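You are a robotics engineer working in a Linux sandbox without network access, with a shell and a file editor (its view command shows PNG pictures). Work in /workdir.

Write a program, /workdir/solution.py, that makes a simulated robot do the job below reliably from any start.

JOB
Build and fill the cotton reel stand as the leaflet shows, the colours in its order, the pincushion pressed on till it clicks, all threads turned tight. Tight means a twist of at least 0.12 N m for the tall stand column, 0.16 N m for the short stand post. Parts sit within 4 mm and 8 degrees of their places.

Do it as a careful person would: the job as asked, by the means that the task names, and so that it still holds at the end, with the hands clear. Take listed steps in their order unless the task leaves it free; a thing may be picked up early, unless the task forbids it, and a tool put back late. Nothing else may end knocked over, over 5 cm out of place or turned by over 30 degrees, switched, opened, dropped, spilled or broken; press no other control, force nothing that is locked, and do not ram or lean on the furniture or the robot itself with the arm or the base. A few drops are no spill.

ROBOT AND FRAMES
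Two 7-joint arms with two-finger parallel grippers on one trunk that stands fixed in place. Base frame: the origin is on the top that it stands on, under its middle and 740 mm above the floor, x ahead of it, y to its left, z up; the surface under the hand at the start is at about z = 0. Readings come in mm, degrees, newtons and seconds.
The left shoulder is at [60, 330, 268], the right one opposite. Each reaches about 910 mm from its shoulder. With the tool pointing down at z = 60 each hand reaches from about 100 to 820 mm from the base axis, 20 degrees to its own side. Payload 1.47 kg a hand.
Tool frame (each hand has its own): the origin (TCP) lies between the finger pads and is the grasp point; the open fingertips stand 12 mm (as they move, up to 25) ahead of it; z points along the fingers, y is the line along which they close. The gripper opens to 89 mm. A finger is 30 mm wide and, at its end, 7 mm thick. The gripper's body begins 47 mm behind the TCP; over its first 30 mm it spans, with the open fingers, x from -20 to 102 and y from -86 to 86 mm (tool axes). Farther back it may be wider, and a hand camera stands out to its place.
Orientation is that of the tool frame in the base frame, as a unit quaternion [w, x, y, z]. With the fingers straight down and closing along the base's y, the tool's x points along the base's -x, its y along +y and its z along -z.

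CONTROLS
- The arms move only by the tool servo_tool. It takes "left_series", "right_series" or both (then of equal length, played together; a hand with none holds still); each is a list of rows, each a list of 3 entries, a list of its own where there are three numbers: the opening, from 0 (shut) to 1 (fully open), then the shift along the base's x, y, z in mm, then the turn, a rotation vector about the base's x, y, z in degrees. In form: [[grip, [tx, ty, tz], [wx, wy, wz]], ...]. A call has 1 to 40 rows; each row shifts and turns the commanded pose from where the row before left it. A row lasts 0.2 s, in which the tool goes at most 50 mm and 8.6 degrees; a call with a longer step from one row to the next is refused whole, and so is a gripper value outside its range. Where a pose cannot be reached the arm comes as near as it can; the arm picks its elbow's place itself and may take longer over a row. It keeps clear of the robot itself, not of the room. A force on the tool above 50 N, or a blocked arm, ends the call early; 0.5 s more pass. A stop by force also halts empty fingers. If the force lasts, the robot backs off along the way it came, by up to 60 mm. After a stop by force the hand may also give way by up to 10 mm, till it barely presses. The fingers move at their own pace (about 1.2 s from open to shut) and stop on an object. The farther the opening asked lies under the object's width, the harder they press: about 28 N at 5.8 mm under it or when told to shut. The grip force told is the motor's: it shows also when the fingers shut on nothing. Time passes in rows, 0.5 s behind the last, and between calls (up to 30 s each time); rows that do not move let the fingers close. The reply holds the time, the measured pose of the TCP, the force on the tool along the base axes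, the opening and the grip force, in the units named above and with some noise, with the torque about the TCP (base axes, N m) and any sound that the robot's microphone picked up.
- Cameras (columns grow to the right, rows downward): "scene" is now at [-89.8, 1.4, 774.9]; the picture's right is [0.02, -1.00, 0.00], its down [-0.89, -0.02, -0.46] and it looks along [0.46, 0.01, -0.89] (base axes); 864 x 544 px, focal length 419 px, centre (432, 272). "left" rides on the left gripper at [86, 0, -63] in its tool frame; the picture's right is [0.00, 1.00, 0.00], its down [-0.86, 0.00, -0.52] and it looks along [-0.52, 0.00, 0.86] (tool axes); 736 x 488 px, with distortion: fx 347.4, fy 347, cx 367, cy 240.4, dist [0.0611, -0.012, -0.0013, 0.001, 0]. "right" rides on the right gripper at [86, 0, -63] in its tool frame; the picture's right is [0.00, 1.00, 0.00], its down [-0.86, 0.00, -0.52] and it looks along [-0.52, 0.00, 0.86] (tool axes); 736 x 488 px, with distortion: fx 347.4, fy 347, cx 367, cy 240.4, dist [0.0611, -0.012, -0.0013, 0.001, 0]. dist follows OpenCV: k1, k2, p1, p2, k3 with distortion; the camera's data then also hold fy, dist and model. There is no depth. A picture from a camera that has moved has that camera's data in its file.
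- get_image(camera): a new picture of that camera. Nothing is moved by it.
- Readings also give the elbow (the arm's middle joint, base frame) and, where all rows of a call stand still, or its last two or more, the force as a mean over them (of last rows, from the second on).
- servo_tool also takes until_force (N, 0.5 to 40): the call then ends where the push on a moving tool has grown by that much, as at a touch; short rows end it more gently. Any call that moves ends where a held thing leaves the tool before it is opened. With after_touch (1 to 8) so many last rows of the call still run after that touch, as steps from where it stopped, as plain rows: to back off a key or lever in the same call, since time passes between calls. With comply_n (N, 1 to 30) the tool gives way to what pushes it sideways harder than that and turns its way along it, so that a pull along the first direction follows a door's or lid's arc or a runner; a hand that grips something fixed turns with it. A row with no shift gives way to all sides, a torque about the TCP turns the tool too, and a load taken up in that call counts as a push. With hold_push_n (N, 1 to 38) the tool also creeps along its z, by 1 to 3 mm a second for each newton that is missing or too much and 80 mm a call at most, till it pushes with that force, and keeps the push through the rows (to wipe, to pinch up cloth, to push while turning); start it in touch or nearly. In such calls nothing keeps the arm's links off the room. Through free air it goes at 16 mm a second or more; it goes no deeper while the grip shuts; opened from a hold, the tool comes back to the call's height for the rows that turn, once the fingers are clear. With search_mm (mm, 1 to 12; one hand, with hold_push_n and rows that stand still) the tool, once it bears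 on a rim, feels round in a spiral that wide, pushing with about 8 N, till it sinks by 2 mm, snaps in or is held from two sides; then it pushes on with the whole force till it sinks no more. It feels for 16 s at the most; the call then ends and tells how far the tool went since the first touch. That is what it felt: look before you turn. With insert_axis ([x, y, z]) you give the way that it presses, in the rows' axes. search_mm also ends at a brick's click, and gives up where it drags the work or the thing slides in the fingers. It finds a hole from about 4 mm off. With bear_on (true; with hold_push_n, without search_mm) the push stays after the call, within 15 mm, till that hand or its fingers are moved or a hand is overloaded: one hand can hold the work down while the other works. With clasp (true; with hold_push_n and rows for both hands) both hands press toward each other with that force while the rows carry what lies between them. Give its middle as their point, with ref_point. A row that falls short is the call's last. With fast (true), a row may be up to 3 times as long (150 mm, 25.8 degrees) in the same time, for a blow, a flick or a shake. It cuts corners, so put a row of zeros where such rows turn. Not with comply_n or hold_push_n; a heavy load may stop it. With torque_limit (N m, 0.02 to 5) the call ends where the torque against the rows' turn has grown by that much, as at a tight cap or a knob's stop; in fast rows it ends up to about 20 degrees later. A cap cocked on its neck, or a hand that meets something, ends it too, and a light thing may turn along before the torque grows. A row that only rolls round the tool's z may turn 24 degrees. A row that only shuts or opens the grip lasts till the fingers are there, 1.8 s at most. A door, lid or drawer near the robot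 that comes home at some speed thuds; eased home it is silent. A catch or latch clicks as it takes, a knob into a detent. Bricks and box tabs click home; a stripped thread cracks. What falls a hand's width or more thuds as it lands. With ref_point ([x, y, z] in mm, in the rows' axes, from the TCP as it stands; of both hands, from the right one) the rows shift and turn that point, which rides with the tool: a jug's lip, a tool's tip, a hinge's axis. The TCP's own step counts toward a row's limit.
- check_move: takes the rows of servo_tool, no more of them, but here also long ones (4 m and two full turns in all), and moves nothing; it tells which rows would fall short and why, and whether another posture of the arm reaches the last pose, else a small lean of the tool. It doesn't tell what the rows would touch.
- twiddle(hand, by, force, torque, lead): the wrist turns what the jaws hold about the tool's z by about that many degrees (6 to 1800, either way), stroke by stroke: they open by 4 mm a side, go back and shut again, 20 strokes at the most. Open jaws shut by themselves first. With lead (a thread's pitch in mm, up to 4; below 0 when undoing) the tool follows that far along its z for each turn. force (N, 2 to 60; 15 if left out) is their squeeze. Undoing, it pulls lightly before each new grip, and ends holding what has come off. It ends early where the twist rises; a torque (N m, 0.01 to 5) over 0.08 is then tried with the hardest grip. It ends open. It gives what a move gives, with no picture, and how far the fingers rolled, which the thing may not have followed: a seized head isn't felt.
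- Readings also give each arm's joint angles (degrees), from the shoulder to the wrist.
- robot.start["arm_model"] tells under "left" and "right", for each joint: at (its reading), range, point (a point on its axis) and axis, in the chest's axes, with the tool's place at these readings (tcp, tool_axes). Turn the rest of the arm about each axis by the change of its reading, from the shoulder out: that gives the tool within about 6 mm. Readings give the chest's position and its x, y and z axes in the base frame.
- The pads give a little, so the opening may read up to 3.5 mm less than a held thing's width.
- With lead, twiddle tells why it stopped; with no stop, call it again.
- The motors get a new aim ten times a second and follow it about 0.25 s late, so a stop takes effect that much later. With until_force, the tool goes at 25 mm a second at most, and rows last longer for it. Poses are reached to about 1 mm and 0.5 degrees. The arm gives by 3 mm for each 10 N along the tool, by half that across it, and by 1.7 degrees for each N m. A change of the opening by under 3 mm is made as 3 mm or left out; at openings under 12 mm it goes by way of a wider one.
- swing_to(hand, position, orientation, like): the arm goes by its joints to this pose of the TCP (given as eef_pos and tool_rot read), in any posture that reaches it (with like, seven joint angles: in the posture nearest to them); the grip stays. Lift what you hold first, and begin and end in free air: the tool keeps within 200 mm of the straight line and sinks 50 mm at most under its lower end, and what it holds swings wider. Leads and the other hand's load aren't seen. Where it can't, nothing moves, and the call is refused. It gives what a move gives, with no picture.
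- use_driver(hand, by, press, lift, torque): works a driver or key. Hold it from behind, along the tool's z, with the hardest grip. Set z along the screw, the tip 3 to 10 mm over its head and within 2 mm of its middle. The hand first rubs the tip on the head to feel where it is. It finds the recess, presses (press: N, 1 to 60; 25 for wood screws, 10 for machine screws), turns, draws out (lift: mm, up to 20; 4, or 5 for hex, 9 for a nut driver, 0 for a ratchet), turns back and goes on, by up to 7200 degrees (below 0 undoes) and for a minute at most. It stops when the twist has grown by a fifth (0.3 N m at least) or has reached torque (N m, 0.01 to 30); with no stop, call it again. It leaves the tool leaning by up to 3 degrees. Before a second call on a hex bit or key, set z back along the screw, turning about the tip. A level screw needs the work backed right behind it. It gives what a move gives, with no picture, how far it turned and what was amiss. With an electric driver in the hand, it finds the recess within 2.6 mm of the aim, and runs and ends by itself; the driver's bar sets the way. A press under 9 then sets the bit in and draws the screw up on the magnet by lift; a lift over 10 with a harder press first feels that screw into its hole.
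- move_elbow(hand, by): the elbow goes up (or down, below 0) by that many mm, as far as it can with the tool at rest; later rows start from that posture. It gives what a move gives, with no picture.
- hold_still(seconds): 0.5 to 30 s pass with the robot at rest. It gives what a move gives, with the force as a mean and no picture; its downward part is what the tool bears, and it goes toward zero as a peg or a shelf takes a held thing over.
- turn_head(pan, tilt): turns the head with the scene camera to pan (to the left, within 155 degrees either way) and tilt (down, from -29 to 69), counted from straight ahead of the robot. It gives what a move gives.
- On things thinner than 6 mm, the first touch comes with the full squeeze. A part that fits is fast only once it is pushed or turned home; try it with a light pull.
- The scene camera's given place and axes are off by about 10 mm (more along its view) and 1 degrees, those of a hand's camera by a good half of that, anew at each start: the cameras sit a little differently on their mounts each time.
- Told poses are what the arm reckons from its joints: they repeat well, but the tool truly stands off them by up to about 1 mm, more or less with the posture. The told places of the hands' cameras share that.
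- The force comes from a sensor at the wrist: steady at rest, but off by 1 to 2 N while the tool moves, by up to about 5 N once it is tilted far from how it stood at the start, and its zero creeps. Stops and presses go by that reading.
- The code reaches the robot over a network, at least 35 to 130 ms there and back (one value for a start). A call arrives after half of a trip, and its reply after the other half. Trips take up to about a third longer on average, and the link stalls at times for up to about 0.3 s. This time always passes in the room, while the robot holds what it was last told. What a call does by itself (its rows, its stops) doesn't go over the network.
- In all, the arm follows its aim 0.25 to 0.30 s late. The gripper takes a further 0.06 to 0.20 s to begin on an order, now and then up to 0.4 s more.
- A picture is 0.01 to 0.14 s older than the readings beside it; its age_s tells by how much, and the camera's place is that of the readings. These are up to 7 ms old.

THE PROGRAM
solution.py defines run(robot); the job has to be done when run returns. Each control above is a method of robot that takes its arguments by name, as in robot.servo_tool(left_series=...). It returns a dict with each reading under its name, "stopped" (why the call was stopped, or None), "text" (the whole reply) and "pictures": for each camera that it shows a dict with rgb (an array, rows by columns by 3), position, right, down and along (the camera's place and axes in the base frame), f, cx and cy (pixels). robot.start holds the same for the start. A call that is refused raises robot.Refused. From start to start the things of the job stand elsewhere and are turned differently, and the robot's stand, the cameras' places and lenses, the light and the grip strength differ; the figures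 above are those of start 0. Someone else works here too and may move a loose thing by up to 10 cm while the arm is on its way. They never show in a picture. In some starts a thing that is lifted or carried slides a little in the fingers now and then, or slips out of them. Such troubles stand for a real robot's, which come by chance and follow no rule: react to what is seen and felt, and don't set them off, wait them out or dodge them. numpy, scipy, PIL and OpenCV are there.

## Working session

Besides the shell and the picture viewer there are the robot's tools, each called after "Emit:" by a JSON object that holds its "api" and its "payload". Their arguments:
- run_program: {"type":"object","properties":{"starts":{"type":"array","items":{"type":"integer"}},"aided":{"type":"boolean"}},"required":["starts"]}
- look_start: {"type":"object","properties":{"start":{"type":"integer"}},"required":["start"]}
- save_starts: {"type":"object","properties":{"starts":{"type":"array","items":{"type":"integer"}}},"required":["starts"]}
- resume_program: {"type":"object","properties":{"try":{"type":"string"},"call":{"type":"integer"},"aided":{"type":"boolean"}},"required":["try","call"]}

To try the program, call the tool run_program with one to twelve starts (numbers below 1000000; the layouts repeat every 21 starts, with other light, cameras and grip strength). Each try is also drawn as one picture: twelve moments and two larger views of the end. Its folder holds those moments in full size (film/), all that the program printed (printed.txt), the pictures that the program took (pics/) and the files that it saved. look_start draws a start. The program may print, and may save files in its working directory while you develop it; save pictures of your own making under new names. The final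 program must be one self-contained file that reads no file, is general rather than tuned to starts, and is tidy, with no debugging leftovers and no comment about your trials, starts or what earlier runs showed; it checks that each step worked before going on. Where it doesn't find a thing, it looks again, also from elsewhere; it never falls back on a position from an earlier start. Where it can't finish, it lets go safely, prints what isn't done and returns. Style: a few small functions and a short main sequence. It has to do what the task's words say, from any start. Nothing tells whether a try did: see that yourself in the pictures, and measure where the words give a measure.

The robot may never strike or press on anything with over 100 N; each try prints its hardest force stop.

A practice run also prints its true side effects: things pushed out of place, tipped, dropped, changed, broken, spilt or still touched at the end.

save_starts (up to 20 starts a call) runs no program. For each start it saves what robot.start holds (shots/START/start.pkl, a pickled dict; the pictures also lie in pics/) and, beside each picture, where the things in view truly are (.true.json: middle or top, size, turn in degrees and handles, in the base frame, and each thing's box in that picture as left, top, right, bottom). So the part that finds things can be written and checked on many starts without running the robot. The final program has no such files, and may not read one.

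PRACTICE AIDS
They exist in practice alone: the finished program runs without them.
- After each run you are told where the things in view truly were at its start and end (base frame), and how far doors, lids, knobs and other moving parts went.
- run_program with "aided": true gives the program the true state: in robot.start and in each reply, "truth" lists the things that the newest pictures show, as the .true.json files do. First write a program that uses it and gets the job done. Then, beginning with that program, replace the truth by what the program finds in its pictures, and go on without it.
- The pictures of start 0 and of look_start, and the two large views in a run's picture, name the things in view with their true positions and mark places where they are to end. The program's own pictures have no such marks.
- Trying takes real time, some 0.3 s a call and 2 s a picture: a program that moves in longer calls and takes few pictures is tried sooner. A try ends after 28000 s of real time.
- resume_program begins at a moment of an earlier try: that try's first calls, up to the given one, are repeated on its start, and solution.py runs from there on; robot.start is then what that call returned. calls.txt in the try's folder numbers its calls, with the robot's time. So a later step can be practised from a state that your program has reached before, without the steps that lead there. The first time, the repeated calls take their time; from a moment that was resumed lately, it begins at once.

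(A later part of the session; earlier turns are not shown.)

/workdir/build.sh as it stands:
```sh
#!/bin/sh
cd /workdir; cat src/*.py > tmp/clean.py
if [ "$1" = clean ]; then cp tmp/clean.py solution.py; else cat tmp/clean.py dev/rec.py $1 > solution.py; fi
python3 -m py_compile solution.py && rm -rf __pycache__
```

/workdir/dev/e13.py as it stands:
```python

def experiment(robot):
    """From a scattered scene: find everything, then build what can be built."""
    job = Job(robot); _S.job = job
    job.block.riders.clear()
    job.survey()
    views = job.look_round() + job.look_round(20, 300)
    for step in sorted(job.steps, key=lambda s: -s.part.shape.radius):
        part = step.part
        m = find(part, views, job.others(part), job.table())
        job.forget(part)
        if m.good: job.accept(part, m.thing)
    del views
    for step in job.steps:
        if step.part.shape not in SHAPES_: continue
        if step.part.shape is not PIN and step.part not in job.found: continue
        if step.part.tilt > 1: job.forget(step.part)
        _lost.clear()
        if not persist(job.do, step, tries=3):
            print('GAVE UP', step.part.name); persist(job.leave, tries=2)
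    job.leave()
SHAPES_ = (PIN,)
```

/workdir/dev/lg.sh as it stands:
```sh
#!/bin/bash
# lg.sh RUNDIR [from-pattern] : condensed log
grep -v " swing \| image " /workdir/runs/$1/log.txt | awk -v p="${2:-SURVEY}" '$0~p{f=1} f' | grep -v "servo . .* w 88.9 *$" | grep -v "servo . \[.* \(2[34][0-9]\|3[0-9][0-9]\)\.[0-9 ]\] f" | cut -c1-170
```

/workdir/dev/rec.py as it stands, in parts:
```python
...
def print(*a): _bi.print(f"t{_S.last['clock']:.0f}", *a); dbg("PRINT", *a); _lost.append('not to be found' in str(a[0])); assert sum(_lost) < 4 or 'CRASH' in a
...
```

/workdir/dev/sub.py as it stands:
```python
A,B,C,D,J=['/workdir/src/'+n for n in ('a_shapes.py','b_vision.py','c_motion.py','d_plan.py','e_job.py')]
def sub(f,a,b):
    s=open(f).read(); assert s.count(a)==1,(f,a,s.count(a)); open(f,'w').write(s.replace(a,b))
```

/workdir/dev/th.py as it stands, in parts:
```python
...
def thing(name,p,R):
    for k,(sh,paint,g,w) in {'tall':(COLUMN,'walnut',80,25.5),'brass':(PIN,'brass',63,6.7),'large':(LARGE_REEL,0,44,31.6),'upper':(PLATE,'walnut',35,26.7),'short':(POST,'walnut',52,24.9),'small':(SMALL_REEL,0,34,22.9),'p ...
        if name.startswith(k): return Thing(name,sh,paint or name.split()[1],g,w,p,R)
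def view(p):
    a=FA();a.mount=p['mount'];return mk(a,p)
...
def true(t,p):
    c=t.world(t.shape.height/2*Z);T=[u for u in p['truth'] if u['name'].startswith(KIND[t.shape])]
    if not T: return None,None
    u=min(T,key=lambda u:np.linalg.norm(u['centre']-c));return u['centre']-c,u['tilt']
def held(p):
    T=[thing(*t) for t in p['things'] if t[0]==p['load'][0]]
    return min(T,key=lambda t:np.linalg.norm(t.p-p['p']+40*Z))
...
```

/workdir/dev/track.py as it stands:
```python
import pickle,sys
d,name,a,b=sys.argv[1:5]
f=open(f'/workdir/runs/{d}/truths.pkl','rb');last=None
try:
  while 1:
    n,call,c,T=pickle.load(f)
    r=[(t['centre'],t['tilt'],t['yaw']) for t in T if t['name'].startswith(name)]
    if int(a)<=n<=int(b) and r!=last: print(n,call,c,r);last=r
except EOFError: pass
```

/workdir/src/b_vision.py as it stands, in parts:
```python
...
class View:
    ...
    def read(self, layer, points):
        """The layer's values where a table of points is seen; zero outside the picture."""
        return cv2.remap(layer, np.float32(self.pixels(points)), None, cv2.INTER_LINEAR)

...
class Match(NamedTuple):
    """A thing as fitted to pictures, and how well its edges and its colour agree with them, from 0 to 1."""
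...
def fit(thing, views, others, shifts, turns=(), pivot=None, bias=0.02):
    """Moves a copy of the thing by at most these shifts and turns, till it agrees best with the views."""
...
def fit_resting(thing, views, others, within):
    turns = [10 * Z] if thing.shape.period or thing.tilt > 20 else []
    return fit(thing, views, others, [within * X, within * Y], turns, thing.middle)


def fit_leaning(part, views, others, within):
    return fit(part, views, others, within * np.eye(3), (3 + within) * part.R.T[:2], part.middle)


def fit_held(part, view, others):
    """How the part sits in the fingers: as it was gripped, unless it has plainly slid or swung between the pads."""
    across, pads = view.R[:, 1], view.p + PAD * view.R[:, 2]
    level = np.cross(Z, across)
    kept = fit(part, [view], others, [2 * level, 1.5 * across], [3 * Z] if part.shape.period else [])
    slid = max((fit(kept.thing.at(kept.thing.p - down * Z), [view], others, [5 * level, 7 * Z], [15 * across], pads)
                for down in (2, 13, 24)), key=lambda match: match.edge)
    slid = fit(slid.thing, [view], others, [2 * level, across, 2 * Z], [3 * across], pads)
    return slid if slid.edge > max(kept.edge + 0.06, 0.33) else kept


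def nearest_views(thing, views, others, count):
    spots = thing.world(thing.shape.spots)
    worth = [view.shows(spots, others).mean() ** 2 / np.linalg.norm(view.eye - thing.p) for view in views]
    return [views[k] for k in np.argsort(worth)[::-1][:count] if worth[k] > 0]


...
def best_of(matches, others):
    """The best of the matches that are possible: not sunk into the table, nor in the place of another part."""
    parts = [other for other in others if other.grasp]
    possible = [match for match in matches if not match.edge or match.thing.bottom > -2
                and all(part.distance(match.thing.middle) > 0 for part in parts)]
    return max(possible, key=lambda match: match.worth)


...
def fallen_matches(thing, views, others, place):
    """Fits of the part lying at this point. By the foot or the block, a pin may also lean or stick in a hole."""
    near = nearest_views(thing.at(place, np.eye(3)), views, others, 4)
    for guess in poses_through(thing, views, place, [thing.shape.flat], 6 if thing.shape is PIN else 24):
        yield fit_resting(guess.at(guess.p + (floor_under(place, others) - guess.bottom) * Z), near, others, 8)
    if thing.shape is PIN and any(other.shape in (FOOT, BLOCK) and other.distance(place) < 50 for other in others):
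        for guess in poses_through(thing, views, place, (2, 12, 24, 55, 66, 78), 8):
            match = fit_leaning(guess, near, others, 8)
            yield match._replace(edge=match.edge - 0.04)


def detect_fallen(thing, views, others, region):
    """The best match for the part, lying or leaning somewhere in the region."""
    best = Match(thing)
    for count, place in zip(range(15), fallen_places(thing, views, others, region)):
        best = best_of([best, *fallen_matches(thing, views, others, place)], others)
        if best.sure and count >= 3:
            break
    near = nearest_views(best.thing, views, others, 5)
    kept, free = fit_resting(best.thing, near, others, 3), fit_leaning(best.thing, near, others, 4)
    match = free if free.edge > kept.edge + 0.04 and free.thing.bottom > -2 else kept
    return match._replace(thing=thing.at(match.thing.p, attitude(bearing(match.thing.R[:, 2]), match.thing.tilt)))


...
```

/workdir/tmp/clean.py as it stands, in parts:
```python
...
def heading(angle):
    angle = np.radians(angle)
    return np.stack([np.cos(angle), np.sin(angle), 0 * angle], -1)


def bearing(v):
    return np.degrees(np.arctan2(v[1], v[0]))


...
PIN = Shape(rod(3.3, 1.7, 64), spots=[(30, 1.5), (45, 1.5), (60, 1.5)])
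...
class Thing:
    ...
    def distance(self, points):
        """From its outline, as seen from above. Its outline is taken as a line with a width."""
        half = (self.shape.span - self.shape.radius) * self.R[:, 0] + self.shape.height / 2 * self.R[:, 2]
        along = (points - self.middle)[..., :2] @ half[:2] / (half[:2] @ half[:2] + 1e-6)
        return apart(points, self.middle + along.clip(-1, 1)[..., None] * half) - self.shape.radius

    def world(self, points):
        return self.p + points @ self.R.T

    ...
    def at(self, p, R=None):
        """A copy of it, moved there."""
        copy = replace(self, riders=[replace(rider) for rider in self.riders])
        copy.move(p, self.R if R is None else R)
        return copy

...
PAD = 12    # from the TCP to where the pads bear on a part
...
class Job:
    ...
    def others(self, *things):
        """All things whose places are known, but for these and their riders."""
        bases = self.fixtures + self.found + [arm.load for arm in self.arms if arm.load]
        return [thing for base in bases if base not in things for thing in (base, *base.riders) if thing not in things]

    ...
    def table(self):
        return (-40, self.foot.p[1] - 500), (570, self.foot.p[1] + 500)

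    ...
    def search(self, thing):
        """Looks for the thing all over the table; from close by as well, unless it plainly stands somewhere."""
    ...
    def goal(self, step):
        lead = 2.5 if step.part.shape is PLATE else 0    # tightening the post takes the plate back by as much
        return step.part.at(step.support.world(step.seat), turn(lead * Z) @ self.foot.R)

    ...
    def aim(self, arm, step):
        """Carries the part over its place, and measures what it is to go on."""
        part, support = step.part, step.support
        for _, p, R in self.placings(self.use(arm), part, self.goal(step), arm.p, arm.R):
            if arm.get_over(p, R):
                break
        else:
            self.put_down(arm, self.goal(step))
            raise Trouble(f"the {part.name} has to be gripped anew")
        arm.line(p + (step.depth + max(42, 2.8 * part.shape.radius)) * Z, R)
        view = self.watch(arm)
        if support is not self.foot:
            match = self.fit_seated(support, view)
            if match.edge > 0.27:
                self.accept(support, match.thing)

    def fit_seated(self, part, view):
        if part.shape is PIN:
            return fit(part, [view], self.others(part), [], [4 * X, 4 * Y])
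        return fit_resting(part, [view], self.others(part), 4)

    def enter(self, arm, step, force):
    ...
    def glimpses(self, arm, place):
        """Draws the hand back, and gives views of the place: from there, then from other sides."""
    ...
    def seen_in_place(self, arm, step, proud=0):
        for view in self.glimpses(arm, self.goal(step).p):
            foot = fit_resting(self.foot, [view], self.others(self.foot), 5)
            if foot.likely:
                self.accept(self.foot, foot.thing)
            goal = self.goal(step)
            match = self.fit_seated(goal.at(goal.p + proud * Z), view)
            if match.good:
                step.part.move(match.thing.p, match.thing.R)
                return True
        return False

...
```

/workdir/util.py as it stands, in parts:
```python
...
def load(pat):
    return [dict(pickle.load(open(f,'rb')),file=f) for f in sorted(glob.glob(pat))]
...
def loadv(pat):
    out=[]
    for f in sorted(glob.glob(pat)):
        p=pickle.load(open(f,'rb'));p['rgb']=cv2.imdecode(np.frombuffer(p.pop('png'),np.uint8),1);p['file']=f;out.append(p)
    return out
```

View /workdir/tmp/a.png

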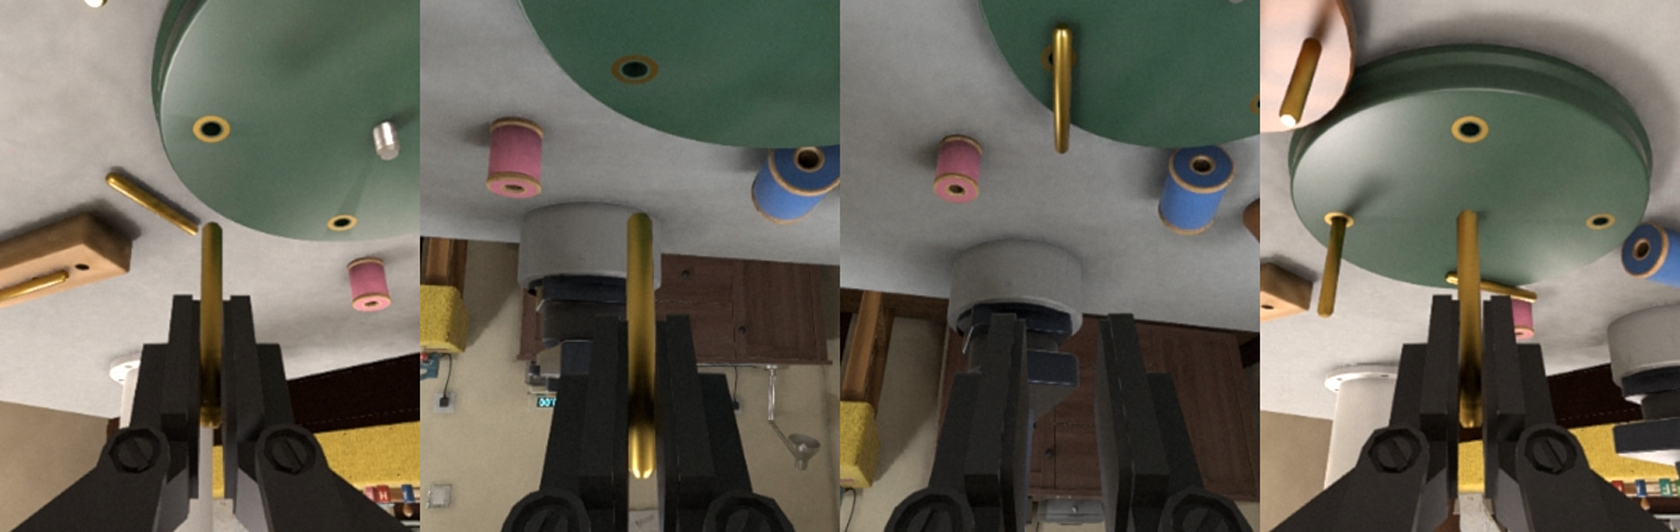

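```bash
cd /workdir && grep -h "held.*SLID" runs/0[12]*/log.txt runs/030*/log.txt | cut -c1-130; cat > dev/th3.py <<'E'
import re
exec(open('/workdir/dev/th.py').read().split("if __name__=='__main__':\n  np.set")[0])
np.set_printoptions(precision=1)
import glob,os
def cases():
    for f in sorted(glob.glob('/workdir/runs/0[123]*/log.txt')):
        d=os.path.dirname(f);n=None
        for l in open(f):
            m=re.match(r'   #(\d+) image',l)
            if m: n=int(m[1])
            if l.startswith('   held') and ('SLID' in l or 'brass' in l) and glob.glob(f'{d}/v{n:04d}_*.pkl'): yield d,n,l.strip()
if __name__=='__main__':
    C=list(cases());print(len(C),sum('SLID' in c[2] for c in C));print(sorted({c[0][-11:] for c in C}))
E
python3 dev/th3.py
```

```text
   held brass pin [-2.2 -8.1 -0.2] [-6.5  2.2  0. ] e0.59 true-est [1.1 5.4 0.6] tilt 0 SLID
   held brass pin [-1.6  8.5  0.2] [ 7.4  1.4 -0. ] e0.77 true-est [ 0.4 -3.7  0.2] tilt 1 SLID
   held brass pin [2.9 8.1 0. ] [ 6.7 -2.3  0. ] e0.70 true-est [-2.  -3.3  0.1] tilt 0 SLID
   held brass pin [-1.5  7.9  0.9] [ 7.6  1.5 -0.1] e0.79 true-est [ 0.4 -3.3 -0.8] tilt 1 SLID
   held upper tier plate [-0.2 -0.8 -2.2] [-0.6  0.   1.5] e0.43 true-est [ 0.6  0.9 -0.2] tilt 0 dyaw -1.0 SLID
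   held small pink reel [0.1 0.3 1.9] [-0.3 -0.3  0. ] e0.43 true-est [-0.6 -0.7  0.1] tilt 0 SLID
   held small pink reel [-7.1  7.8 -5.7] [6.2 5.5 0. ] e0.37 true-est [ 5.1 -7.   5.9] tilt 1 SLID
   held small pink reel [-3.2  3.8  0.6] [11.   9.7  0.1] e0.26 true-est [ 6.3 -7.6  7. ] tilt 18 SLID
   held small pink reel [ 5.1 -3.8  6. ] [-3.3 -4.9  0. ] e0.42 true-est [ 1.2 -1.   4.8] tilt 3 SLID
   held small pink reel [ 0.5 -0.3  2.8] [1.8 2.6 0. ] e0.48 true-est [ 0.1 -0.5  1.9] tilt 4 SLID
   held brass pin [-0.4  1.2 -0.6] [1.  0.3 0. ] e0.78 true-est [ 0.7  0.6 -0.7] tilt 0 SLID
   held brass pin [-1.3 -0.7 -2. ] [-0.  -0.9 -0. ] e0.52 true-est [1.9 0.4 1.5] tilt 0 SLID
   held small white reel [-0.6 -1.5 -0.1] [-1.6  1.6  0. ] e0.50 true-est [-0.   0.5  0.6] tilt 0 SLID
   held brass pin 2 [-21.4  -5.4  -6.9] [-4.4 15.7  0.2] e0.58 true-est [14.   2.5  9.1] tilt 179 SLID
   held brass pin 4 [-1.   1.2  2.8] [0.4 0.4 0. ] e0.46 true-est [ 4.6 -4.7 -2.6] tilt 171 SLID
   held brass pin 4 [ 9.7 -9.4 -1.9] [-7.5 -7.5 -0.1] e0.52 true-est [-0.3  0.2 -1.2] tilt 170 SLID
64 16
['021_start56', '022_start46', '022_start47', '022_start48', '022_start49', '022_start50', '022_start51', '022_start52', '022_start58', '028_start21', '030_start27']
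```

```bash
cd /workdir && grep "held.*SLID" runs/0[12]*/log.txt | cut -c1-130; ls runs | tr '\n' ' '; python3 - <<'E'
import glob,re,numpy as np
for f in sorted(glob.glob('/workdir/runs/0[12]*/log.txt')):
    for l in open(f):
        m=re.search(r'(held|fit) (.*?) .*true-est \[(.*?)\] tilt (\d+)',l)
        if m and m[1]=='held':
            d=np.array(m[3].split(),float)
            if np.abs(d).max()>1.6 or int(m[4])%180 not in(0,1,179): print(f[14:25],l.strip()[:120])
E
```

```text
runs/021_start56/log.txt:   held brass pin [-2.2 -8.1 -0.2] [-6.5  2.2  0. ] e0.59 true-est [1.1 5.4 0.6] tilt 0 SLID
runs/021_start56/log.txt:   held brass pin [-1.6  8.5  0.2] [ 7.4  1.4 -0. ] e0.77 true-est [ 0.4 -3.7  0.2] tilt 1 SLID
runs/021_start56/log.txt:   held brass pin [2.9 8.1 0. ] [ 6.7 -2.3  0. ] e0.70 true-est [-2.  -3.3  0.1] tilt 0 SLID
runs/021_start56/log.txt:   held brass pin [-1.5  7.9  0.9] [ 7.6  1.5 -0.1] e0.79 true-est [ 0.4 -3.3 -0.8] tilt 1 SLID
runs/021_start56/log.txt:   held upper tier plate [-0.2 -0.8 -2.2] [-0.6  0.   1.5] e0.43 true-est [ 0.6  0.9 -0.2] tilt 0 dyaw -1
runs/021_start56/log.txt:   held small pink reel [0.1 0.3 1.9] [-0.3 -0.3  0. ] e0.43 true-est [-0.6 -0.7  0.1] tilt 0 SLID
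runs/021_start56/log.txt:   held small pink reel [-7.1  7.8 -5.7] [6.2 5.5 0. ] e0.37 true-est [ 5.1 -7.   5.9] tilt 1 SLID
runs/021_start56/log.txt:   held small pink reel [-3.2  3.8  0.6] [11.   9.7  0.1] e0.26 true-est [ 6.3 -7.6  7. ] tilt 18 SLID
runs/021_start56/log.txt:   held small pink reel [ 5.1 -3.8  6. ] [-3.3 -4.9  0. ] e0.42 true-est [ 1.2 -1.   4.8] tilt 3 SLID
runs/021_start56/log.txt:   held small pink reel [ 0.5 -0.3  2.8] [1.8 2.6 0. ] e0.48 true-est [ 0.1 -0.5  1.9] tilt 4 SLID
runs/022_start48/log.txt:   held brass pin [-0.4  1.2 -0.6] [1.  0.3 0. ] e0.78 true-est [ 0.7  0.6 -0.7] tilt 0 SLID
runs/022_start50/log.txt:   held brass pin [-1.3 -0.7 -2. ] [-0.  -0.9 -0. ] e0.52 true-est [1.9 0.4 1.5] tilt 0 SLID
runs/022_start58/log.txt:   held small white reel [-0.6 -1.5 -0.1] [-1.6  1.6  0. ] e0.50 true-est [-0.   0.5  0.6] tilt 0 SLID
002_start1 003_start0 004_start0 005_start0 006_start0 007_start0 008_start0 009_start0 010_start0 011_start0 012_start0 013_start0 014_start2 014_start5 014_start9 015_start2 016_start2 017_start21 017_start22 017_start23 017_start24 017_start25 017_start26 017_start27 017_start28 017_start29 017_start30 018_start31 018_start32 018_start33 018_start34 018_start35 018_start36 018_start37 018_start38 018_start39 018_start40 019_start42 019_start43 019_start44 019_start45 020_start46 020_start47 020_start48 020_start49 020_start50 020_start51 020_start52 020_start53 020_start54 020_start55 020_start56 020_start57 021_start56 022_start46 022_start47 022_start48 022_start49 022_start50 022_start51 022_start52 022_start58 023_start2 024_start2 025_start58 026_start58 027_start21 027_start25 027_start27 027_start35 028_start21 029_start27 030_start27 021_start56 held tall stand column [ 0.2 -0.4 -0. ] [0. 0. 0.] e0.48 true-est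 [-1.1  1.9 -0.8] tilt 0
021_start56 held brass pin [-2.2 -8.1 -0.2] [-6.5  2.2  0. ] e0.59 true-est [1.1 5.4 0.6] tilt 0 SLID
021_start56 held brass pin [-1.6  8.5  0.2] [ 7.4  1.4 -0. ] e0.77 true-est [ 0.4 -3.7  0.2] tilt 1 SLID
021_start56 held brass pin [2.9 8.1 0. ] [ 6.7 -2.3  0. ] e0.70 true-est [-2.  -3.3  0.1] tilt 0 SLID
021_start56 held brass pin [-1.5  7.9  0.9] [ 7.6  1.5 -0.1] e0.79 true-est [ 0.4 -3.3 -0.8] tilt 1 SLID
021_start56 held small pink reel [-7.1  7.8 -5.7] [6.2 5.5 0. ] e0.37 true-est [ 5.1 -7.   5.9] tilt 1 SLID
021_start56 held small pink reel [0.1 0.2 0. ] [0. 0. 0.] e0.33 true-est [ 5.7 -6.4  6.5] tilt 5
021_start56 held small pink reel [-0.2  0.1 -0. ] [0. 0. 0.] e0.27 true-est [ 5.4 -7.1  6.1] tilt 8
021_start56 held small pink reel [-3.2  3.8  0.6] [11.   9.7  0.1] e0.26 true-est [ 6.3 -7.6  7. ] tilt 18 SLID
021_start56 held small pink reel [0.3 0.  0. ] [0. 0. 0.] e0.24 true-est [ 6.  -7.7  7.4] tilt 20
021_start56 held small pink reel [ 5.1 -3.8  6. ] [-3.3 -4.9  0. ] e0.42 true-est [ 1.2 -1.   4.8] tilt 3 SLID
021_start56 held small pink reel [ 0.5 -0.3  2.8] [1.8 2.6 0. ] e0.48 true-est [ 0.1 -0.5  1.9] tilt 4 SLID
021_start56 held small pink reel [-0.2 -0.  -0. ] [0. 0. 0.] e0.47 true-est [ 0.3 -0.6  2.1] tilt 4
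021_start56 held small pink reel [ 0.2 -0.2 -0. ] [0. 0. 0.] e0.49 true-est [-0.1 -0.5  2.4] tilt 5
021_start56 held small pink reel [0.1 0.  0. ] [0. 0. 0.] e0.46 true-est [-0.  -0.2  2.4] tilt 5
021_start56 held small pink reel [-0.  -0.1 -0. ] [0. 0. 0.] e0.49 true-est [ 0.4 -0.6  2.1] tilt 2
021_start56 held small pink reel [-0.3  0.7 -0. ] [0. 0. 0.] e0.13 true-est [ 0.7 -0.7  1.6] tilt 2
022_start50 held brass pin [-1.3 -0.7 -2. ] [-0.  -0.9 -0. ] e0.52 true-est [1.9 0.4 1.5] tilt 0 SLID
022_start50 held large blue reel [0.3 0.6 0. ] [0. 0. 0.] e0.59 true-est [-0.5 -2.  -1. ] tilt 0
022_start58 held small white reel [ 0.1  0.2 -0. ] [0. 0. 0.] e0.54 true-est [-0.6  0.4  0.4] tilt 2
```

```bash
cd /workdir && cat > dev/th3.py <<'E'
import re,glob,os,pickle
exec(open('/workdir/dev/th.py').read().split("if __name__=='__main__':\n  np.set")[0])
np.set_printoptions(precision=1)
if __name__=='__main__':
  out=[]
  for f in sorted(glob.glob('/workdir/runs/0[123]*/v*.pkl')):
    p=pickle.load(open(f,'rb'))
    if not p.get('load') or not p.get('truth') or 'things' not in p: continue
    try: t=held(p)
    except Exception as e: continue
    d,tilt=true(t,p)
    if d is None: continue
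    x,y=heading(bearing(p['R'][:,1])+90),p['R'][:,1];d=np.array([x,y,Z])@d
    out.append((f,t.name,d,tilt,t.p[2]))
    if np.abs(d).max()>2.5: print(f[14:],t.name,d,tilt,'z %.0f'%t.p[2],'pitch %.0f'%np.degrees(np.arccos(-p['R'][2,2])))
  print(len(out));pickle.dump(out,open('/workdir/tmp/heldcases.pkl','wb'))
E
python3 dev/th3.py | cut -c1-110 | head -90
```

```text
019_start44/v0088_l.pkl tall stand column [ 0.7  0.3 -5.6] 1 z 83 pitch 0
019_start44/v0152_l.pkl tall stand column [-1.9  0.2 -5. ] 8 z 82 pitch 0
019_start44/v0216_l.pkl tall stand column [-0.5  0.3 -4.5] 10 z 82 pitch 0
020_start56/v0089_l.pkl tall stand column [  0.4  -0.1 -20.1] 1 z 82 pitch 0
021_start56/v0588_l.pkl small pink reel [ 8.5 -0.2  6.5] 5 z 141 pitch 0
021_start56/v0591_l.pkl small pink reel [8.7 0.7 6.1] 8 z 140 pitch 0
021_start56/v0594_l.pkl small pink reel [8.4 0.2 6.6] 18 z 139 pitch 0
021_start56/v0597_l.pkl small pink reel [10.   0.3  7.4] 20 z 135 pitch 0
021_start56/v0603_l.pkl small pink reel [ 6.5  0.5 10.7] 3 z 189 pitch 23
021_start56/v0609_l.pkl small pink reel [1.8 0.3 4.6] 4 z 142 pitch 17
030_start27/v0314_r.pkl brass pin 2 [10.5  1.9 12. ] 164 z 7 pitch 29
030_start27/v0442_l.pkl brass pin 4 [ 5.4 -0.   0.2] 171 z 63 pitch 30
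030_start27/v0448_l.pkl brass pin 4 [ 7.3 -0.2 -3.6] 170 z 39 pitch 29
377
```

```bash
cd /workdir && cat > dev/th4.py <<'E'
exec(open('/workdir/dev/th3.py').read().split("if __name__=='__main__':\n  out")[0])
def v1(part, view, others, lv=2.5, pen=0.05):
    across, pads = view.R[:, 1], part.world((part.grasp - PAD) * Z)
    level = np.cross(Z, across)
    kept = fit(part, [view], others, [2 * level, 1.5 * across], [3 * Z] if part.shape.period else [])
    slid = max((fit(kept.thing.at(kept.thing.p - down * Z), [view], others, [1.5 * level, 7 * Z]) for down in (2, 13, 24)), key=lambda m: m.edge)
    swung = fit(slid.thing, [view], others, [lv * level, across, 4 * Z], [15 * across], pads)
    return max((kept, 0), (slid, pen), (swung, 2 * pen), key=lambda m: m[0].edge - m[1] - (m[1] > 0 and m[0].edge < 0.33))[0], (kept.edge, slid.edge, swung.edge)
C=pickle.load(open('/workdir/tmp/heldcases.pkl','rb'))
rng=np.random.default_rng(0)
for f,name,d,tilt,z in C:
    odd=np.abs(d).max()>2.5 or '030_' in f or '028_' in f
    if not odd and (z<45 or rng.random()>(.6 if 'brass' in name else .25)): continue
    p=loadv(f)[0];v=view(p);t=held(p);B=np.array([heading(bearing(v.R[:,1])+90),v.R[:,1],Z])
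    O=[thing(*u) for u in p['things']];O=[o for o in O if o is not None and np.linalg.norm(o.p-t.p)>1e-6]
    a=fit_held(t,v,O);b,es=v1(t,v,O)
    ea,eb=B@true(a.thing,p)[0],B@true(b.thing,p)[0]
    if odd or max(np.abs(ea).max(),np.abs(eb).max())>1.7 or es[1]>es[0]+.04 or es[2]>es[0]+.07:
        print(f[14:],name[:9],d,tilt,'| old',ea,'%.0f'%a.thing.tilt,'| new',eb,'%.0f'%b.thing.tilt,np.round(np.array(es)*100).astype(int),flush=True)
E
time python3 dev/th4.py
```

```text
019_start44/v0088_l.pkl tall stan [ 0.7  0.3 -5.6] 1 | old [-0.4  0.5 -1. ] 1 | new [-0.4  0.5 -0.9] 0 [31 50 50]
019_start44/v0152_l.pkl tall stan [-1.9  0.2 -5. ] 8 | old [-0.2 -0.  -1. ] 8 | new [ 0.2 -0.  -0.6] 8 [20 29 51]
019_start44/v0216_l.pkl tall stan [-0.5  0.3 -4.5] 10 | old [-0.1 -0.2 -0.1] 11 | new [ 0.2 -0.1  0.2] 11 [18 27 53]
020_start56/v0089_l.pkl tall stan [  0.4  -0.1 -20.1] 1 | old [-0.8 -0.6 -0.6] 2 | new [-0.3 -0.5 -0. ] 1 [12 35 42]
021_start56/v0588_l.pkl small pin [ 8.5 -0.2  6.5] 5 | old [ 8.5 -0.   6.5] 9 | new [ 8.5 -0.   6.5] 9 [46 49 49]
021_start56/v0591_l.pkl small pin [8.7 0.7 6.1] 8 | old [8.  0.6 5.3] 13 | new [7.4 0.7 5.6] 9 [40 46 48]
021_start56/v0594_l.pkl small pin [8.4 0.2 6.6] 18 | old [7.5 0.3 6.6] 9 | new [7.6 0.3 6.7] 9 [31 37 32]
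021_start56/v0597_l.pkl small pin [10.   0.3  7.4] 20 | old [ 9.3 -0.   7.4] 24 | new [ 9.3 -0.   7.4] 24 [46  0  0]
021_start56/v0603_l.pkl small pin [ 6.5  0.5 10.7] 3 | old [1.4 0.1 4.5] 6 | new [ 6.   0.  10.7] 0 [29 30 38]
021_start56/v0609_l.pkl small pin [1.8 0.3 4.6] 4 | old [0.6 0.4 1.9] 3 | new [1.5 0.5 4.6] 0 [47 50 55]
022_start48/v0167_l.pkl brass pin [ 0.2 -0.  -1.2] 0 | old [-1.2 -0.2 -1.2] 0 | new [-1.2 -0.2 -1.2] 0 [74 78 80]
022_start49/v0196_l.pkl brass pin [-0.  -0.6  0.1] 0 | old [-0.3 -0.7  0.1] 0 | new [ 0.3 -0.7  0.8] 0 [71 76 76]
022_start50/v0128_l.pkl brass pin [ 0.1  0.3 -0.5] 0 | old [ 1.2 -0.6  0.8] 0 | new [ 0.1 -0.6 -0.3] 0 [44 51 52]
028_start21/v0133_r.pkl tall stan [0.5 0.1 0.4] 0 | old [0.1 0.2 0.4] 0 | new [0.1 0.2 0.4] 0 [47 48 49]
028_start21/v0138_r.pkl tall stan [-0.7  0.2 -0.4] 0 | old [-1.   0.2 -0.4] 0 | new [-1.   0.2 -0.4] 0 [46 45 46]
028_start21/v0223_l.pkl brass pin [-0.8  0.5 -0.8] 179 | old [-1.5  0.7 -0.8] 0 | new [-1.3  0.7 -0.6] 0 [57 63 66]
028_start21/v0229_l.pkl brass pin [-0.9  1.  -0.5] 176 | old [1.1 0.7 0.2] 4 | new [-0.6  0.9 -0.1] 0 [43 61 54]
028_start21/v0586_r.pkl large gre [ 0.4 -0.2  0.2] 180 | old [-0.4 -0.4  0.2] 0 | new [-0.4 -0.4  0.2] 0 [63 64 63]
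028_start21/v0592_r.pkl large gre [-0.8  0.5  0.4] 180 | old [-0.9  0.2  0.4] 0 | new [-0.9  0.2  0.4] 0 [55 66 56]
028_start21/v0620_l.pkl upper tie [0.  0.3 0.1] 0 | old [0.1 0.  0.1] 0 | new [0.1 0.  0.1] 0 [49 49 50]
028_start21/v0626_l.pkl upper tie [0.3 0.1 0. ] 0 | old [0.3 0.1 0. ] 0 | new [0.3 0.1 0. ] 0 [46 45 46]
028_start21/v0650_l.pkl short sta [-0.7  0.6  0.7] 0 | old [-1.2  0.4  0.7] 0 | new [-1.2  0.4  0.7] 0 [52 50 52]
028_start21/v0655_l.pkl short sta [-0.   0.3  0.3] 0 | old [-0.   0.4  0.3] 0 | new [-0.   0.4  0.3] 0 [46 46 48]
028_start21/v0692_r.pkl small whi [0.4 0.3 0.5] 180 | old [-0.3  0.3  0.5] 0 | new [-0.3  0.3  0.5] 0 [52 51 52]
028_start21/v0698_r.pkl small whi [-1.  -0.1 -0. ] 180 | old [-1.3 -0.5 -0. ] 0 | new [-1.3 -0.5 -0. ] 0 [47 47 50]
028_start21/v0722_r.pkl small pin [-0.4 -0.1 -0.2] 0 | old [ 0.5  0.2 -0.2] 0 | new [ 0.5  0.2 -0.2] 0 [46 47 47]
028_start21/v0728_r.pkl small pin [ 0.1 -0.5  0.3] 0 | old [-0.2 -0.6  0.3] 0 | new [-0.2 -0.6  0.3] 0 [47 47 48]
028_start21/v0757_l.pkl small whi [1.1 0.1 0.2] 0 | old [ 1.4 -0.1  0.2] 0 | new [ 1.4 -0.1  0.2] 0 [58 56 58]
028_start21/v0763_l.pkl small whi [1.2 0.8 0.2] 0 | old [1.2 0.6 0.2] 0 | new [1.2 0.6 0.2] 0 [55 57 58]
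028_start21/v0791_r.pkl small pin [-0.4  0.3  0.4] 0 | old [-0.3  0.1  0.4] 0 | new [-0.3  0.1  0.4] 0 [47 48 49]
028_start21/v0797_r.pkl small pin [-0.1 -0.6 -0.2] 0 | old [ 0.  -0.5 -0.2] 0 | new [ 0.  -0.5 -0.2] 0 [47 46 47]
030_start27/v0227_l.pkl brass pin [0.  0.1 0.2] 179 | old [-0.4 -0.2  0.2] 0 | new [-0.4 -0.2  0.2] 0 [58 59 58]
030_start27/v0233_l.pkl brass pin [ 0.1 -0.3  0.2] 179 | old [-1.3 -0.5  0.1] 6 | new [ 0.7 -0.5  0.2] 0 [55 58 59]
030_start27/v0308_r.pkl brass pin [1.  0.9 1. ] 179 | old [13.9  1.2  9.2] 16 | new [0.6 1.1 1. ] 0 [41 45 46]
030_start27/v0314_r.pkl brass pin [10.5  1.9 12. ] 164 | old [10.6  1.  12. ] 1 | new [10.6  1.  12. ] 1 [55 49 56]
030_start27/v0442_l.pkl brass pin [ 5.4 -0.   0.2] 171 | old [ 6.3  0.1 -2.7] 1 | new [ 3.5  0.3 -2.9] 5 [37 44 50]
030_start27/v0448_l.pkl brass pin [ 7.3 -0.2 -3.6] 170 | old [ 0.5 -0.1 -1.3] 11 | new [ 1.5 -0.  -1.1] 14 [18 40 56]
030_start27/v0454_l.pkl brass pin [-0.2  0.4 -0.5] 179 | old [ 0.2 -0.1 -0.5] 0 | new [ 0.2 -0.1 -0.5] 0 [57 47 55]
real	0m40.455s
user	0m40.430s
sys	0m0.544s
```

```bash
cd /workdir && python3 - <<'E'
exec(open('/workdir/dev/sub.py').read())
s=open(B).read()
i=s.index('def fit_held'); j=s.index('def nearest_views')
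s=s[:i]+'''def fit_held(part, view, others):
    """How the part sits in the fingers: as it was gripped, unless it has plainly slid down or swung between them."""
    across, pads = view.R[:, 1], part.world((part.grasp - PAD) * Z)
    level = np.cross(Z, across)
    kept = fit(part, [view], others, [2 * level, 1.5 * across], [3 * Z] if part.shape.period else [])
    slid = max((fit(kept.thing.at(kept.thing.p - down * Z), [view], others, [1.5 * level, 7 * Z])
                for down in (2, 13, 24)), key=lambda match: match.edge)
    swung = fit(slid.thing, [view], others, [2.5 * level, across, 4 * Z], [15 * across], pads)
    return (kept, slid, swung)[np.argmax([max(kept.edge, 0.28), slid.edge - 0.05, swung.edge - 0.1])]


'''+s[j:]
open(B,'w').write(s)
sub(B,'''    return fit(part, views, others, within * np.eye(3), (3 + within) * part.R.T[:2], part.middle)
''','''    """A fit in any attitude, with its lower end down by the table. It counts for less than a fit that lies flat."""
    match = fit(part, views, others, within * np.eye(3), (3 + within) * part.R.T[:2], part.middle)
    return match._replace(edge=match.edge - 0.04) if -2 < match.thing.bottom < 8 else Match(part)
''')
sub(B,'''            match = fit_leaning(guess, near, others, 8)
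            yield match._replace(edge=match.edge - 0.04)
''','''            yield fit_leaning(guess, near, others, 8)
''')
sub(B,'''    kept, free = fit_resting(best.thing, near, others, 3), fit_leaning(best.thing, near, others, 4)
    match = free if free.edge > kept.edge + 0.04 and free.thing.bottom > -2 else kept
''','''    match = max(fit_resting(best.thing, near, others, 3), fit_leaning(best.thing, near, others, 4), key=lambda m: m.edge)
''')
sub(B,'''    """The best of the matches that are possible: not sunk into the table, nor in the place of another part."""
    parts = [other for other in others if other.grasp]
    possible = [match for match in matches if not match.edge or match.thing.bottom > -2
                and all(part.distance(match.thing.middle) > 0 for part in parts)]
    return max(possible, key=lambda match: match.worth)
''','''    """The best of the matches that are not in the place of another part."""
    parts = [other for other in others if other.grasp]
    return max(matches, key=lambda match: match.worth * all(part.distance(match.thing.middle) > 0 for part in parts))
''')
sub(B,"6 if thing.shape is PIN else 24","12 if thing.shape is PIN else 24")
sub(J,'''    def fit_seated(self, part, view):
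        if part.shape is PIN:
            return fit(part, [view], self.others(part), [], [4 * X, 4 * Y])
        return fit_resting(part, [view], self.others(part), 4)
''','''    def fit_seated(self, part, views):
        if part.shape is PIN:
            return fit(part, views, self.others(part), [], [4 * X, 4 * Y])
        return fit_resting(part, views, self.others(part), 4)
''')
sub(J,"match = self.fit_seated(support, view)","match = self.fit_seated(support, [view])")
sub(J,'''        for view in self.glimpses(arm, self.goal(step).p):
            foot''','''        """Whether the part is seen on its seat: plainly from one side, or else from several."""
        views = []
        for view in self.glimpses(arm, self.goal(step).p):
            views.append(view)
            foot''')
sub(J,'''            match = self.fit_seated(goal.at(goal.p + proud * Z), view)
            if match.good:
''','''            match = self.fit_seated(goal.at(goal.p + proud * Z), views)
            if match.good and (match.edge > 0.45 or len(views) > 1):
''')
E
./build.sh dev/e13.py && python3 -c "import solution"
```

```text
(no output)
```

Emit:
{"api": "resume_program", "payload": {"try": "027_start25", "call": 438, "aided": true}}

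```text
start 25: the program ran to its end; ended at 1284 s after 391 calls; force stops 0; side effects: reel large blue on the floor; picture: runs/031_start25/film.png
truly, at the start (base frame, mm): iron stand foot middle [277.0, -10.0, 16.0], turned -93.0 degrees; brass reel pin middle [363.0, 251.0, 37.0], turned 84.0 degrees; brass reel pin middle [360.0, 217.0, 37.0], turned 84.0 degrees; brass reel pin middle [356.0, 184.0, 37.0], turned 84.0 degrees; brass reel pin middle [352.0, 150.0, 37.0], turned 84.0 degrees; large cotton reel middle [132.0, 207.0, 21.0], turned -59.0 degrees; large cotton reel middle [132.0, 39.0, 21.0], turned 124.0 degrees; large cotton reel middle [444.0, 116.0, 21.0], turned -77.0 degrees; upper tier plate middle [436.0, -2.0, 21.0], turned -178.0 degrees; small cotton reel middle [354.0, -226.0, 14.0], turned -170.0 degrees; small cotton reel middle [149.0, -113.0, 14.0], turned 132.0 degrees; small cotton reel middle [78.0, -185.0, 14.0], turned -119.0 degrees; small cotton reel middle [407.0, -226.0, 14.0], turned -75.0 degrees; tall stand column middle [375.0, -163.0, 61.0], turned -134.0 degrees; short stand post middle [419.0, -100.0, 31.0], turned -77.0 degrees; pincushion middle [336.0, -293.0, 18.0], turned -57.0 degrees
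truly, at the end (base frame, mm): iron stand foot middle [277.0, -10.0, 16.0], turned -93.0 degrees; brass reel pin middle [395.0, 204.0, 17.0], turned 24.0 degrees; brass reel pin middle [360.0, 219.0, 37.0], turned 86.0 degrees; brass reel pin middle [229.0, -52.0, 38.0], turned 72.0 degrees; brass reel pin middle [234.0, 38.0, 38.0], turned 11.0 degrees; large cotton reel middle [-320.0, 135.0, -724.0], turned 85.0 degrees; large cotton reel middle [168.0, 195.0, 21.0], turned -55.0 degrees; large cotton reel middle [108.0, 55.0, 16.0], turned 63.0 degrees; large cotton reel middle [393.0, 78.0, 21.0], turned -50.0 degrees; upper tier plate middle [423.0, 1.0, 21.0], turned -176.0 degrees; small cotton reel middle [340.0, -187.0, 14.0], turned 175.0 degrees; small cotton reel middle [125.0, -119.0, 12.0], turned 104.0 degrees; small cotton reel middle [102.0, -165.0, 12.0], turned -45.0 degrees; small cotton reel middle [397.0, -220.0, 12.0], turned -156.0 degrees; tall stand column middle [355.0, -132.0, 61.0], turned -157.0 degrees; short stand post middle [375.0, -28.0, 16.0], turned -1.0 degrees
t893 no hand can get at the brass pin 1
t893 no hand can get at the brass pin 1
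t893 no hand can get at the brass pin 1
t893 GAVE UP brass pin 1
t1254 no hand can get at the brass pin 4
t1254 no hand can get at the brass pin 4
t1254 no hand can get at the brass pin 4
t1254 GAVE UP brass pin 4
```

```bash
cd /workdir && dev/lg.sh 031_start25 | grep -v "^   #.*servo" | head -120; python3 dev/track.py 031_start25 brass 0 40 | tail -1
```

```text
SURVEY t615
   detect foot [275.8  -9.7   0. ] e0.36 c0.75 true-est [ 1.2 -0.3  6. ] tilt 0 dyaw 0.5
   detect tall stand column [ 355.3 -133.9    0. ] e0.40 c0.59 true-est [-0.3  1.9  0. ] tilt 0
   detect upper tier plate [423.4   0.4   0. ] e0.43 c0.58 true-est [-0.4  0.6  0. ] tilt 0 dyaw 0.1
   detect pin block [357.6 199.4   0. ] e0.49 c0.67 
   detect pincushion [114.7  51.3   0. ] e0.28 c0.51 true-est [ 198.3 -263.3   -0.5] tilt 180
   detect short stand post [378.4 -50.1   0. ] e0.05 c0.31 true-est [ -3.4  22.1 -14.5] tilt 83
   detect large green reel [169.8 192.8   0. ] e0.60 c0.83 true-est [-1.8  2.2  0. ] tilt 0
   detect large blue reel [0. 0. 0.] e0.00 c0.00 true-est [108.  55.  -5.] tilt 90
   detect large yellow reel [393.9  77.6   0. ] e0.56 c0.85 true-est [-0.9  0.4  0. ] tilt 0
   detect large red reel [147.7  50.3   0. ] e0.05 c0.28 true-est [-39.7   4.7  -5. ] tilt 90
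   detect small white reel 1 [ 131.5 -115.8    0. ] e0.21 c0.70 true-est [-6.5 -3.2 -2. ] tilt 90
   detect small pink reel 2 [ 340.5 -188.2    0. ] e0.50 c0.87 true-est [-0.5  1.2  0. ] tilt 0
   detect small white reel 2 [ 131.5 -115.8    0. ] e0.21 c0.70 true-est [-6.5 -3.2 -2. ] tilt 90
   detect small pink reel 1 [ 107.3 -160.8    0. ] e0.27 c0.70 true-est [-5.3 -4.2 -2. ] tilt 90
   detect upper tier plate [423.7  -0.3   0. ] e0.44 c0.52 true-est [-0.7  1.3  0. ] tilt 0 dyaw -0.1
   detect pincushion [116.2  49.7   0. ] e0.34 c0.42 true-est [ 196.8 -261.7   -0.5] tilt 180
   fallen pincushion [106.9  55.6  20.8] tilt 90 dir 162 e0.15 c0.52 true-est [ 206.1 -267.6   -2.8] tilt 180 ddir 16
   detect tall stand column [ 355.9 -134.1    0. ] e0.46 c0.59 true-est [-0.9  2.1  0. ] tilt 0
   detect large green reel [169.9 192.8   0. ] e0.60 c0.84 true-est [-1.9  2.2  0. ] tilt 0
   detect large blue reel [0. 0. 0.] e0.00 c0.00 true-est [108.  55.  -5.] tilt 90
   fallen large blue reel [ 0.  0. 21.] tilt 0 dir 0 e0.00 c0.00 true-est [108.  55.  -5.] tilt 90
   detect large yellow reel [394.   76.7   0. ] e0.60 c0.88 true-est [-1.   1.3  0. ] tilt 0
   detect large red reel [ 315.  -213.6    0. ] e0.20 c0.04 true-est [ 78.  291.6   0. ] tilt 0
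   fallen large red reel [102.   64.4  15.8] tilt 90 dir 47 e0.10 c0.50 true-est [ 6.  -9.4  0.2] tilt 90 ddir 16
   detect short stand post [ 322.5 -213.6    0. ] e0.20 c0.39 true-est [ 52.5 185.6 -14.5] tilt 83
   fallen short stand post [375.9 -29.3  13.9] tilt 86 dir 97 e0.31 c0.44 true-est [-0.9  1.3  2.1] tilt 83 ddir -8
   detect small white reel 1 [ 130.  -118.9    0. ] e0.26 c0.79 true-est [-5.  -0.1 -2. ] tilt 90
   fallen small white reel 1 [ 126.7 -120.1   11.5] tilt 90 dir 14 e0.37 c0.54 true-est [-1.7  1.1  0.5] tilt 90 ddir -0
   detect small pink reel 2 [ 340.7 -189.3    0. ] e0.57 c0.88 true-est [-0.7  2.3  0. ] tilt 0
   detect small white reel 2 [ 398.7 -219.5    0. ] e0.31 c0.63 true-est [-1.7 -0.5 -2. ] tilt 90
   fallen small white reel 2 [ 398.9 -221.3   11.5] tilt 90 dir -67 e0.36 c0.47 true-est [-1.9  1.3  0.5] tilt 90 ddir 1
   detect small pink reel 1 [ 106.7 -162.8    0. ] e0.30 c0.75 true-est [-4.7 -2.2 -2. ] tilt 90
   fallen small pink reel 1 [ 103.9 -166.1   11.5] tilt 90 dir 45 e0.41 c0.55 true-est [-1.9  1.1  0.5] tilt 90 ddir -0
   fallen brass pin 1 [395.6 202.9  15.6] tilt 65 dir 175 e0.42 c0.74 true-est [-0.6  1.1  1.4] tilt 117 ddir 29
   fallen brass pin 2 [301.4 115.7   3.3] tilt 90 dir -1 e0.50 c0.59 true-est [-0.4  2.3  0.7] tilt 90 ddir -0
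   fallen brass pin 3 [355.9 182.6  35.8] tilt 2 dir 28 e0.53 c0.52 true-est [0.1 1.4 1.2] tilt 0
   fallen brass pin 4 [360.6 218.4  36.9] tilt 7 dir 51 e0.48 c0.51 true-est [-0.6  0.6  0.1] tilt 6
FETCH t788 brass pin 1 brass pin 1
SEARCH t788 brass pin 1
   fallen brass pin 1 [395.8 202.9  16.4] tilt 60 dir 174 e0.51 c0.77 true-est [-0.8  1.1  0.6] tilt 117 ddir 30
   fallen brass pin 1 [395.6 203.3  15.1] tilt 67 dir 173 e0.48 c0.61 true-est [-0.6  0.7  1.9] tilt 117 ddir 31
PRINT no hand can get at the brass pin 1
FETCH t893 brass pin 1 brass pin 1
PRINT no hand can get at the brass pin 1
FETCH t893 brass pin 1 brass pin 1
PRINT no hand can get at the brass pin 1
PRINT GAVE UP brass pin 1
FETCH t912 brass pin 2 brass pin 2
SEARCH t912 brass pin 2
   fallen brass pin 2 [301.3 115.    3.3] tilt 90 dir -1 e0.46 c0.56 true-est [-0.3  3.   0.7] tilt 90 ddir -0
   fallen brass pin 2 [300.9 115.7   3.3] tilt 90 dir -1 e0.49 c0.75 true-est [0.1 2.3 0.7] tilt 90 ddir 0
HOVER t992 brass pin 2 brass pin 2
   grip left cost 13.1 180 45 tilt 90 dir 179 [300.9 115.7   3.3]
   fit brass pin 2 2+1 d [-0.8  0.3  0. ] [-0.  -0.   0.6] e0.55 c0.57 true-est [0.8 2.3 0.7] tilt 90 ddir -0
   fit brass pin 2 2+1 d [0.4 0.5 0. ] [-0.   0.  -0.2] e0.53 c0.62 true-est [0.5 1.7 0.7] tilt 90 ddir -0
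AIM t1007 left brass pin 2
   held brass pin 2 [ 0.3 -1.5 -0.6] [0. 0. 0.] e0.51 true-est [0.2 2.2 1. ] tilt 1 SLID
   fit foot 2+1 d [-0.7 -0.9  0. ] [0.  0.  0.2] e0.70 c0.47 true-est [0.6 2.  6. ] tilt 0 dyaw 0.1
INSERT t1015 left brass pin 2
   fit foot 2+1 d [ 0.6 -0.7  0. ] [ 0.   0.  -1.7] e0.39 c0.08 true-est [-0.   2.7  6. ] tilt 0 dyaw 1.8
SEEN_IN_PLACE t1023 left brass pin 2
   fit foot 2+1 d [-0.9  1.4  0. ] [0.  0.  1.5] e0.59 c0.57 true-est [0.9 1.4 6. ] tilt 0 dyaw 0.3
   fit brass pin 2 0+2 d [0. 0. 0.] [ 0.9  0.2 -0. ] e0.67 c0.36 true-est [0.4 2.1 0. ] tilt 0
FETCH t1026 brass pin 3 brass pin 3
SEARCH t1026 brass pin 3
   fallen brass pin 3 [356.4 183.2  36.4] tilt 1 dir -64 e0.54 c0.49 true-est [-0.4  0.8  0.6] tilt 0
   fallen brass pin 3 [356.2 182.5  36.1] tilt 1 dir 5 e0.54 c0.49 true-est [-0.2  1.5  0.9] tilt 0
HOVER t1114 brass pin 3 brass pin 3
   grip right cost 1.5 60 0 tilt 1 dir 5 [356.2 182.5  36.1]
   fit brass pin 3 2+0 d [-0.6  0.2  0. ] [0. 0. 0.] e0.62 c0.28 true-est [0.5 1.3 0.9] tilt 0
   fit brass pin 3 2+0 d [-0.4 -0.5  0. ] [0. 0. 0.] e0.69 c0.29 true-est [0.9 1.8 0.9] tilt 0
AIM t1126 right brass pin 3
   held brass pin 3 [-0.3 -0.4  0. ] [0. 0. 0.] e0.68 true-est [0.6 1.7 0.9] tilt 1 
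   fit foot 2+1 d [0.9 1.5 0. ] [0.  0.  0.1] e0.63 c0.63 true-est [ 0.  -0.1  6. ] tilt 0 dyaw 0.2
INSERT t1134 right brass pin 3
   held brass pin 3 [ 0.2  0.2 -0. ] [0. 0. 0.] e0.61 true-est [0.7 1.2 1.6] tilt 0 
   fit foot 2+1 d [-0.3  0.1  0. ] [0.  0.  0.1] e0.67 c0.60 true-est [ 0.3 -0.3  6. ] tilt 0 dyaw 0.1
   held brass pin 3 [-0.   0.1  0. ] [0. 0. 0.] e0.64 true-est [0.7 1.3 1.4] tilt 0 
   fit foot 2+1 d [0.1 0.2 0. ] [0. 0. 0.] e0.67 c0.63 true-est [ 0.1 -0.5  6. ] tilt 0 dyaw 0.1
   fit foot 2+1 d [-0.5  0.1  0. ] [ 0.  0. -0.] e0.65 c0.57 true-est [ 0.6 -0.6  6. ] tilt 0 dyaw 0.1
SEEN_IN_PLACE t1155 right brass pin 3
   fit foot 2+1 d [ 0.3 -0.6  0. ] [ 0.   0.  -0.1] e0.58 c0.66 true-est [ 0.3 -0.   6. ] tilt 0 dyaw 0.2
   fit brass pin 3 0+2 d [0. 0. 0.] [-0.4  0.5 -0. ] e0.66 c0.37 true-est [-0.3  0.4  0. ] tilt 0
FETCH t1158 brass pin 4 brass pin 4
SEARCH t1158 brass pin 4
   fallen brass pin 4 [364.5 228.6  36.9] tilt 23 dir -100 e0.30 c0.51 true-est [-4.5 -9.6  0.1] tilt 6
   fallen brass pin 4 [394.  201.2   3.3] tilt 90 dir -1 e0.34 c0.09 true-est [ 1.   2.8 13.7] tilt 117 ddir 25
PRINT no hand can get at the brass pin 4
FETCH t1254 brass pin 4 brass pin 4
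PRINT no hand can get at the brass pin 4
FETCH t1254 brass pin 4 brass pin 4
PRINT no hand can get at the brass pin 4
PRINT GAVE UP brass pin 4
wall 909.1884515285492 cpu 299.922322141
1 swing_to 618.7 [([395.0, 204.0, 17.0], 117, 24.0), ([360.0, 219.0, 37.0], 6, 86.0), ([356.0, 184.0, 37.0], 0, 80.0), ([301.0, 118.0, 4.0], 90, 89.0)]
```

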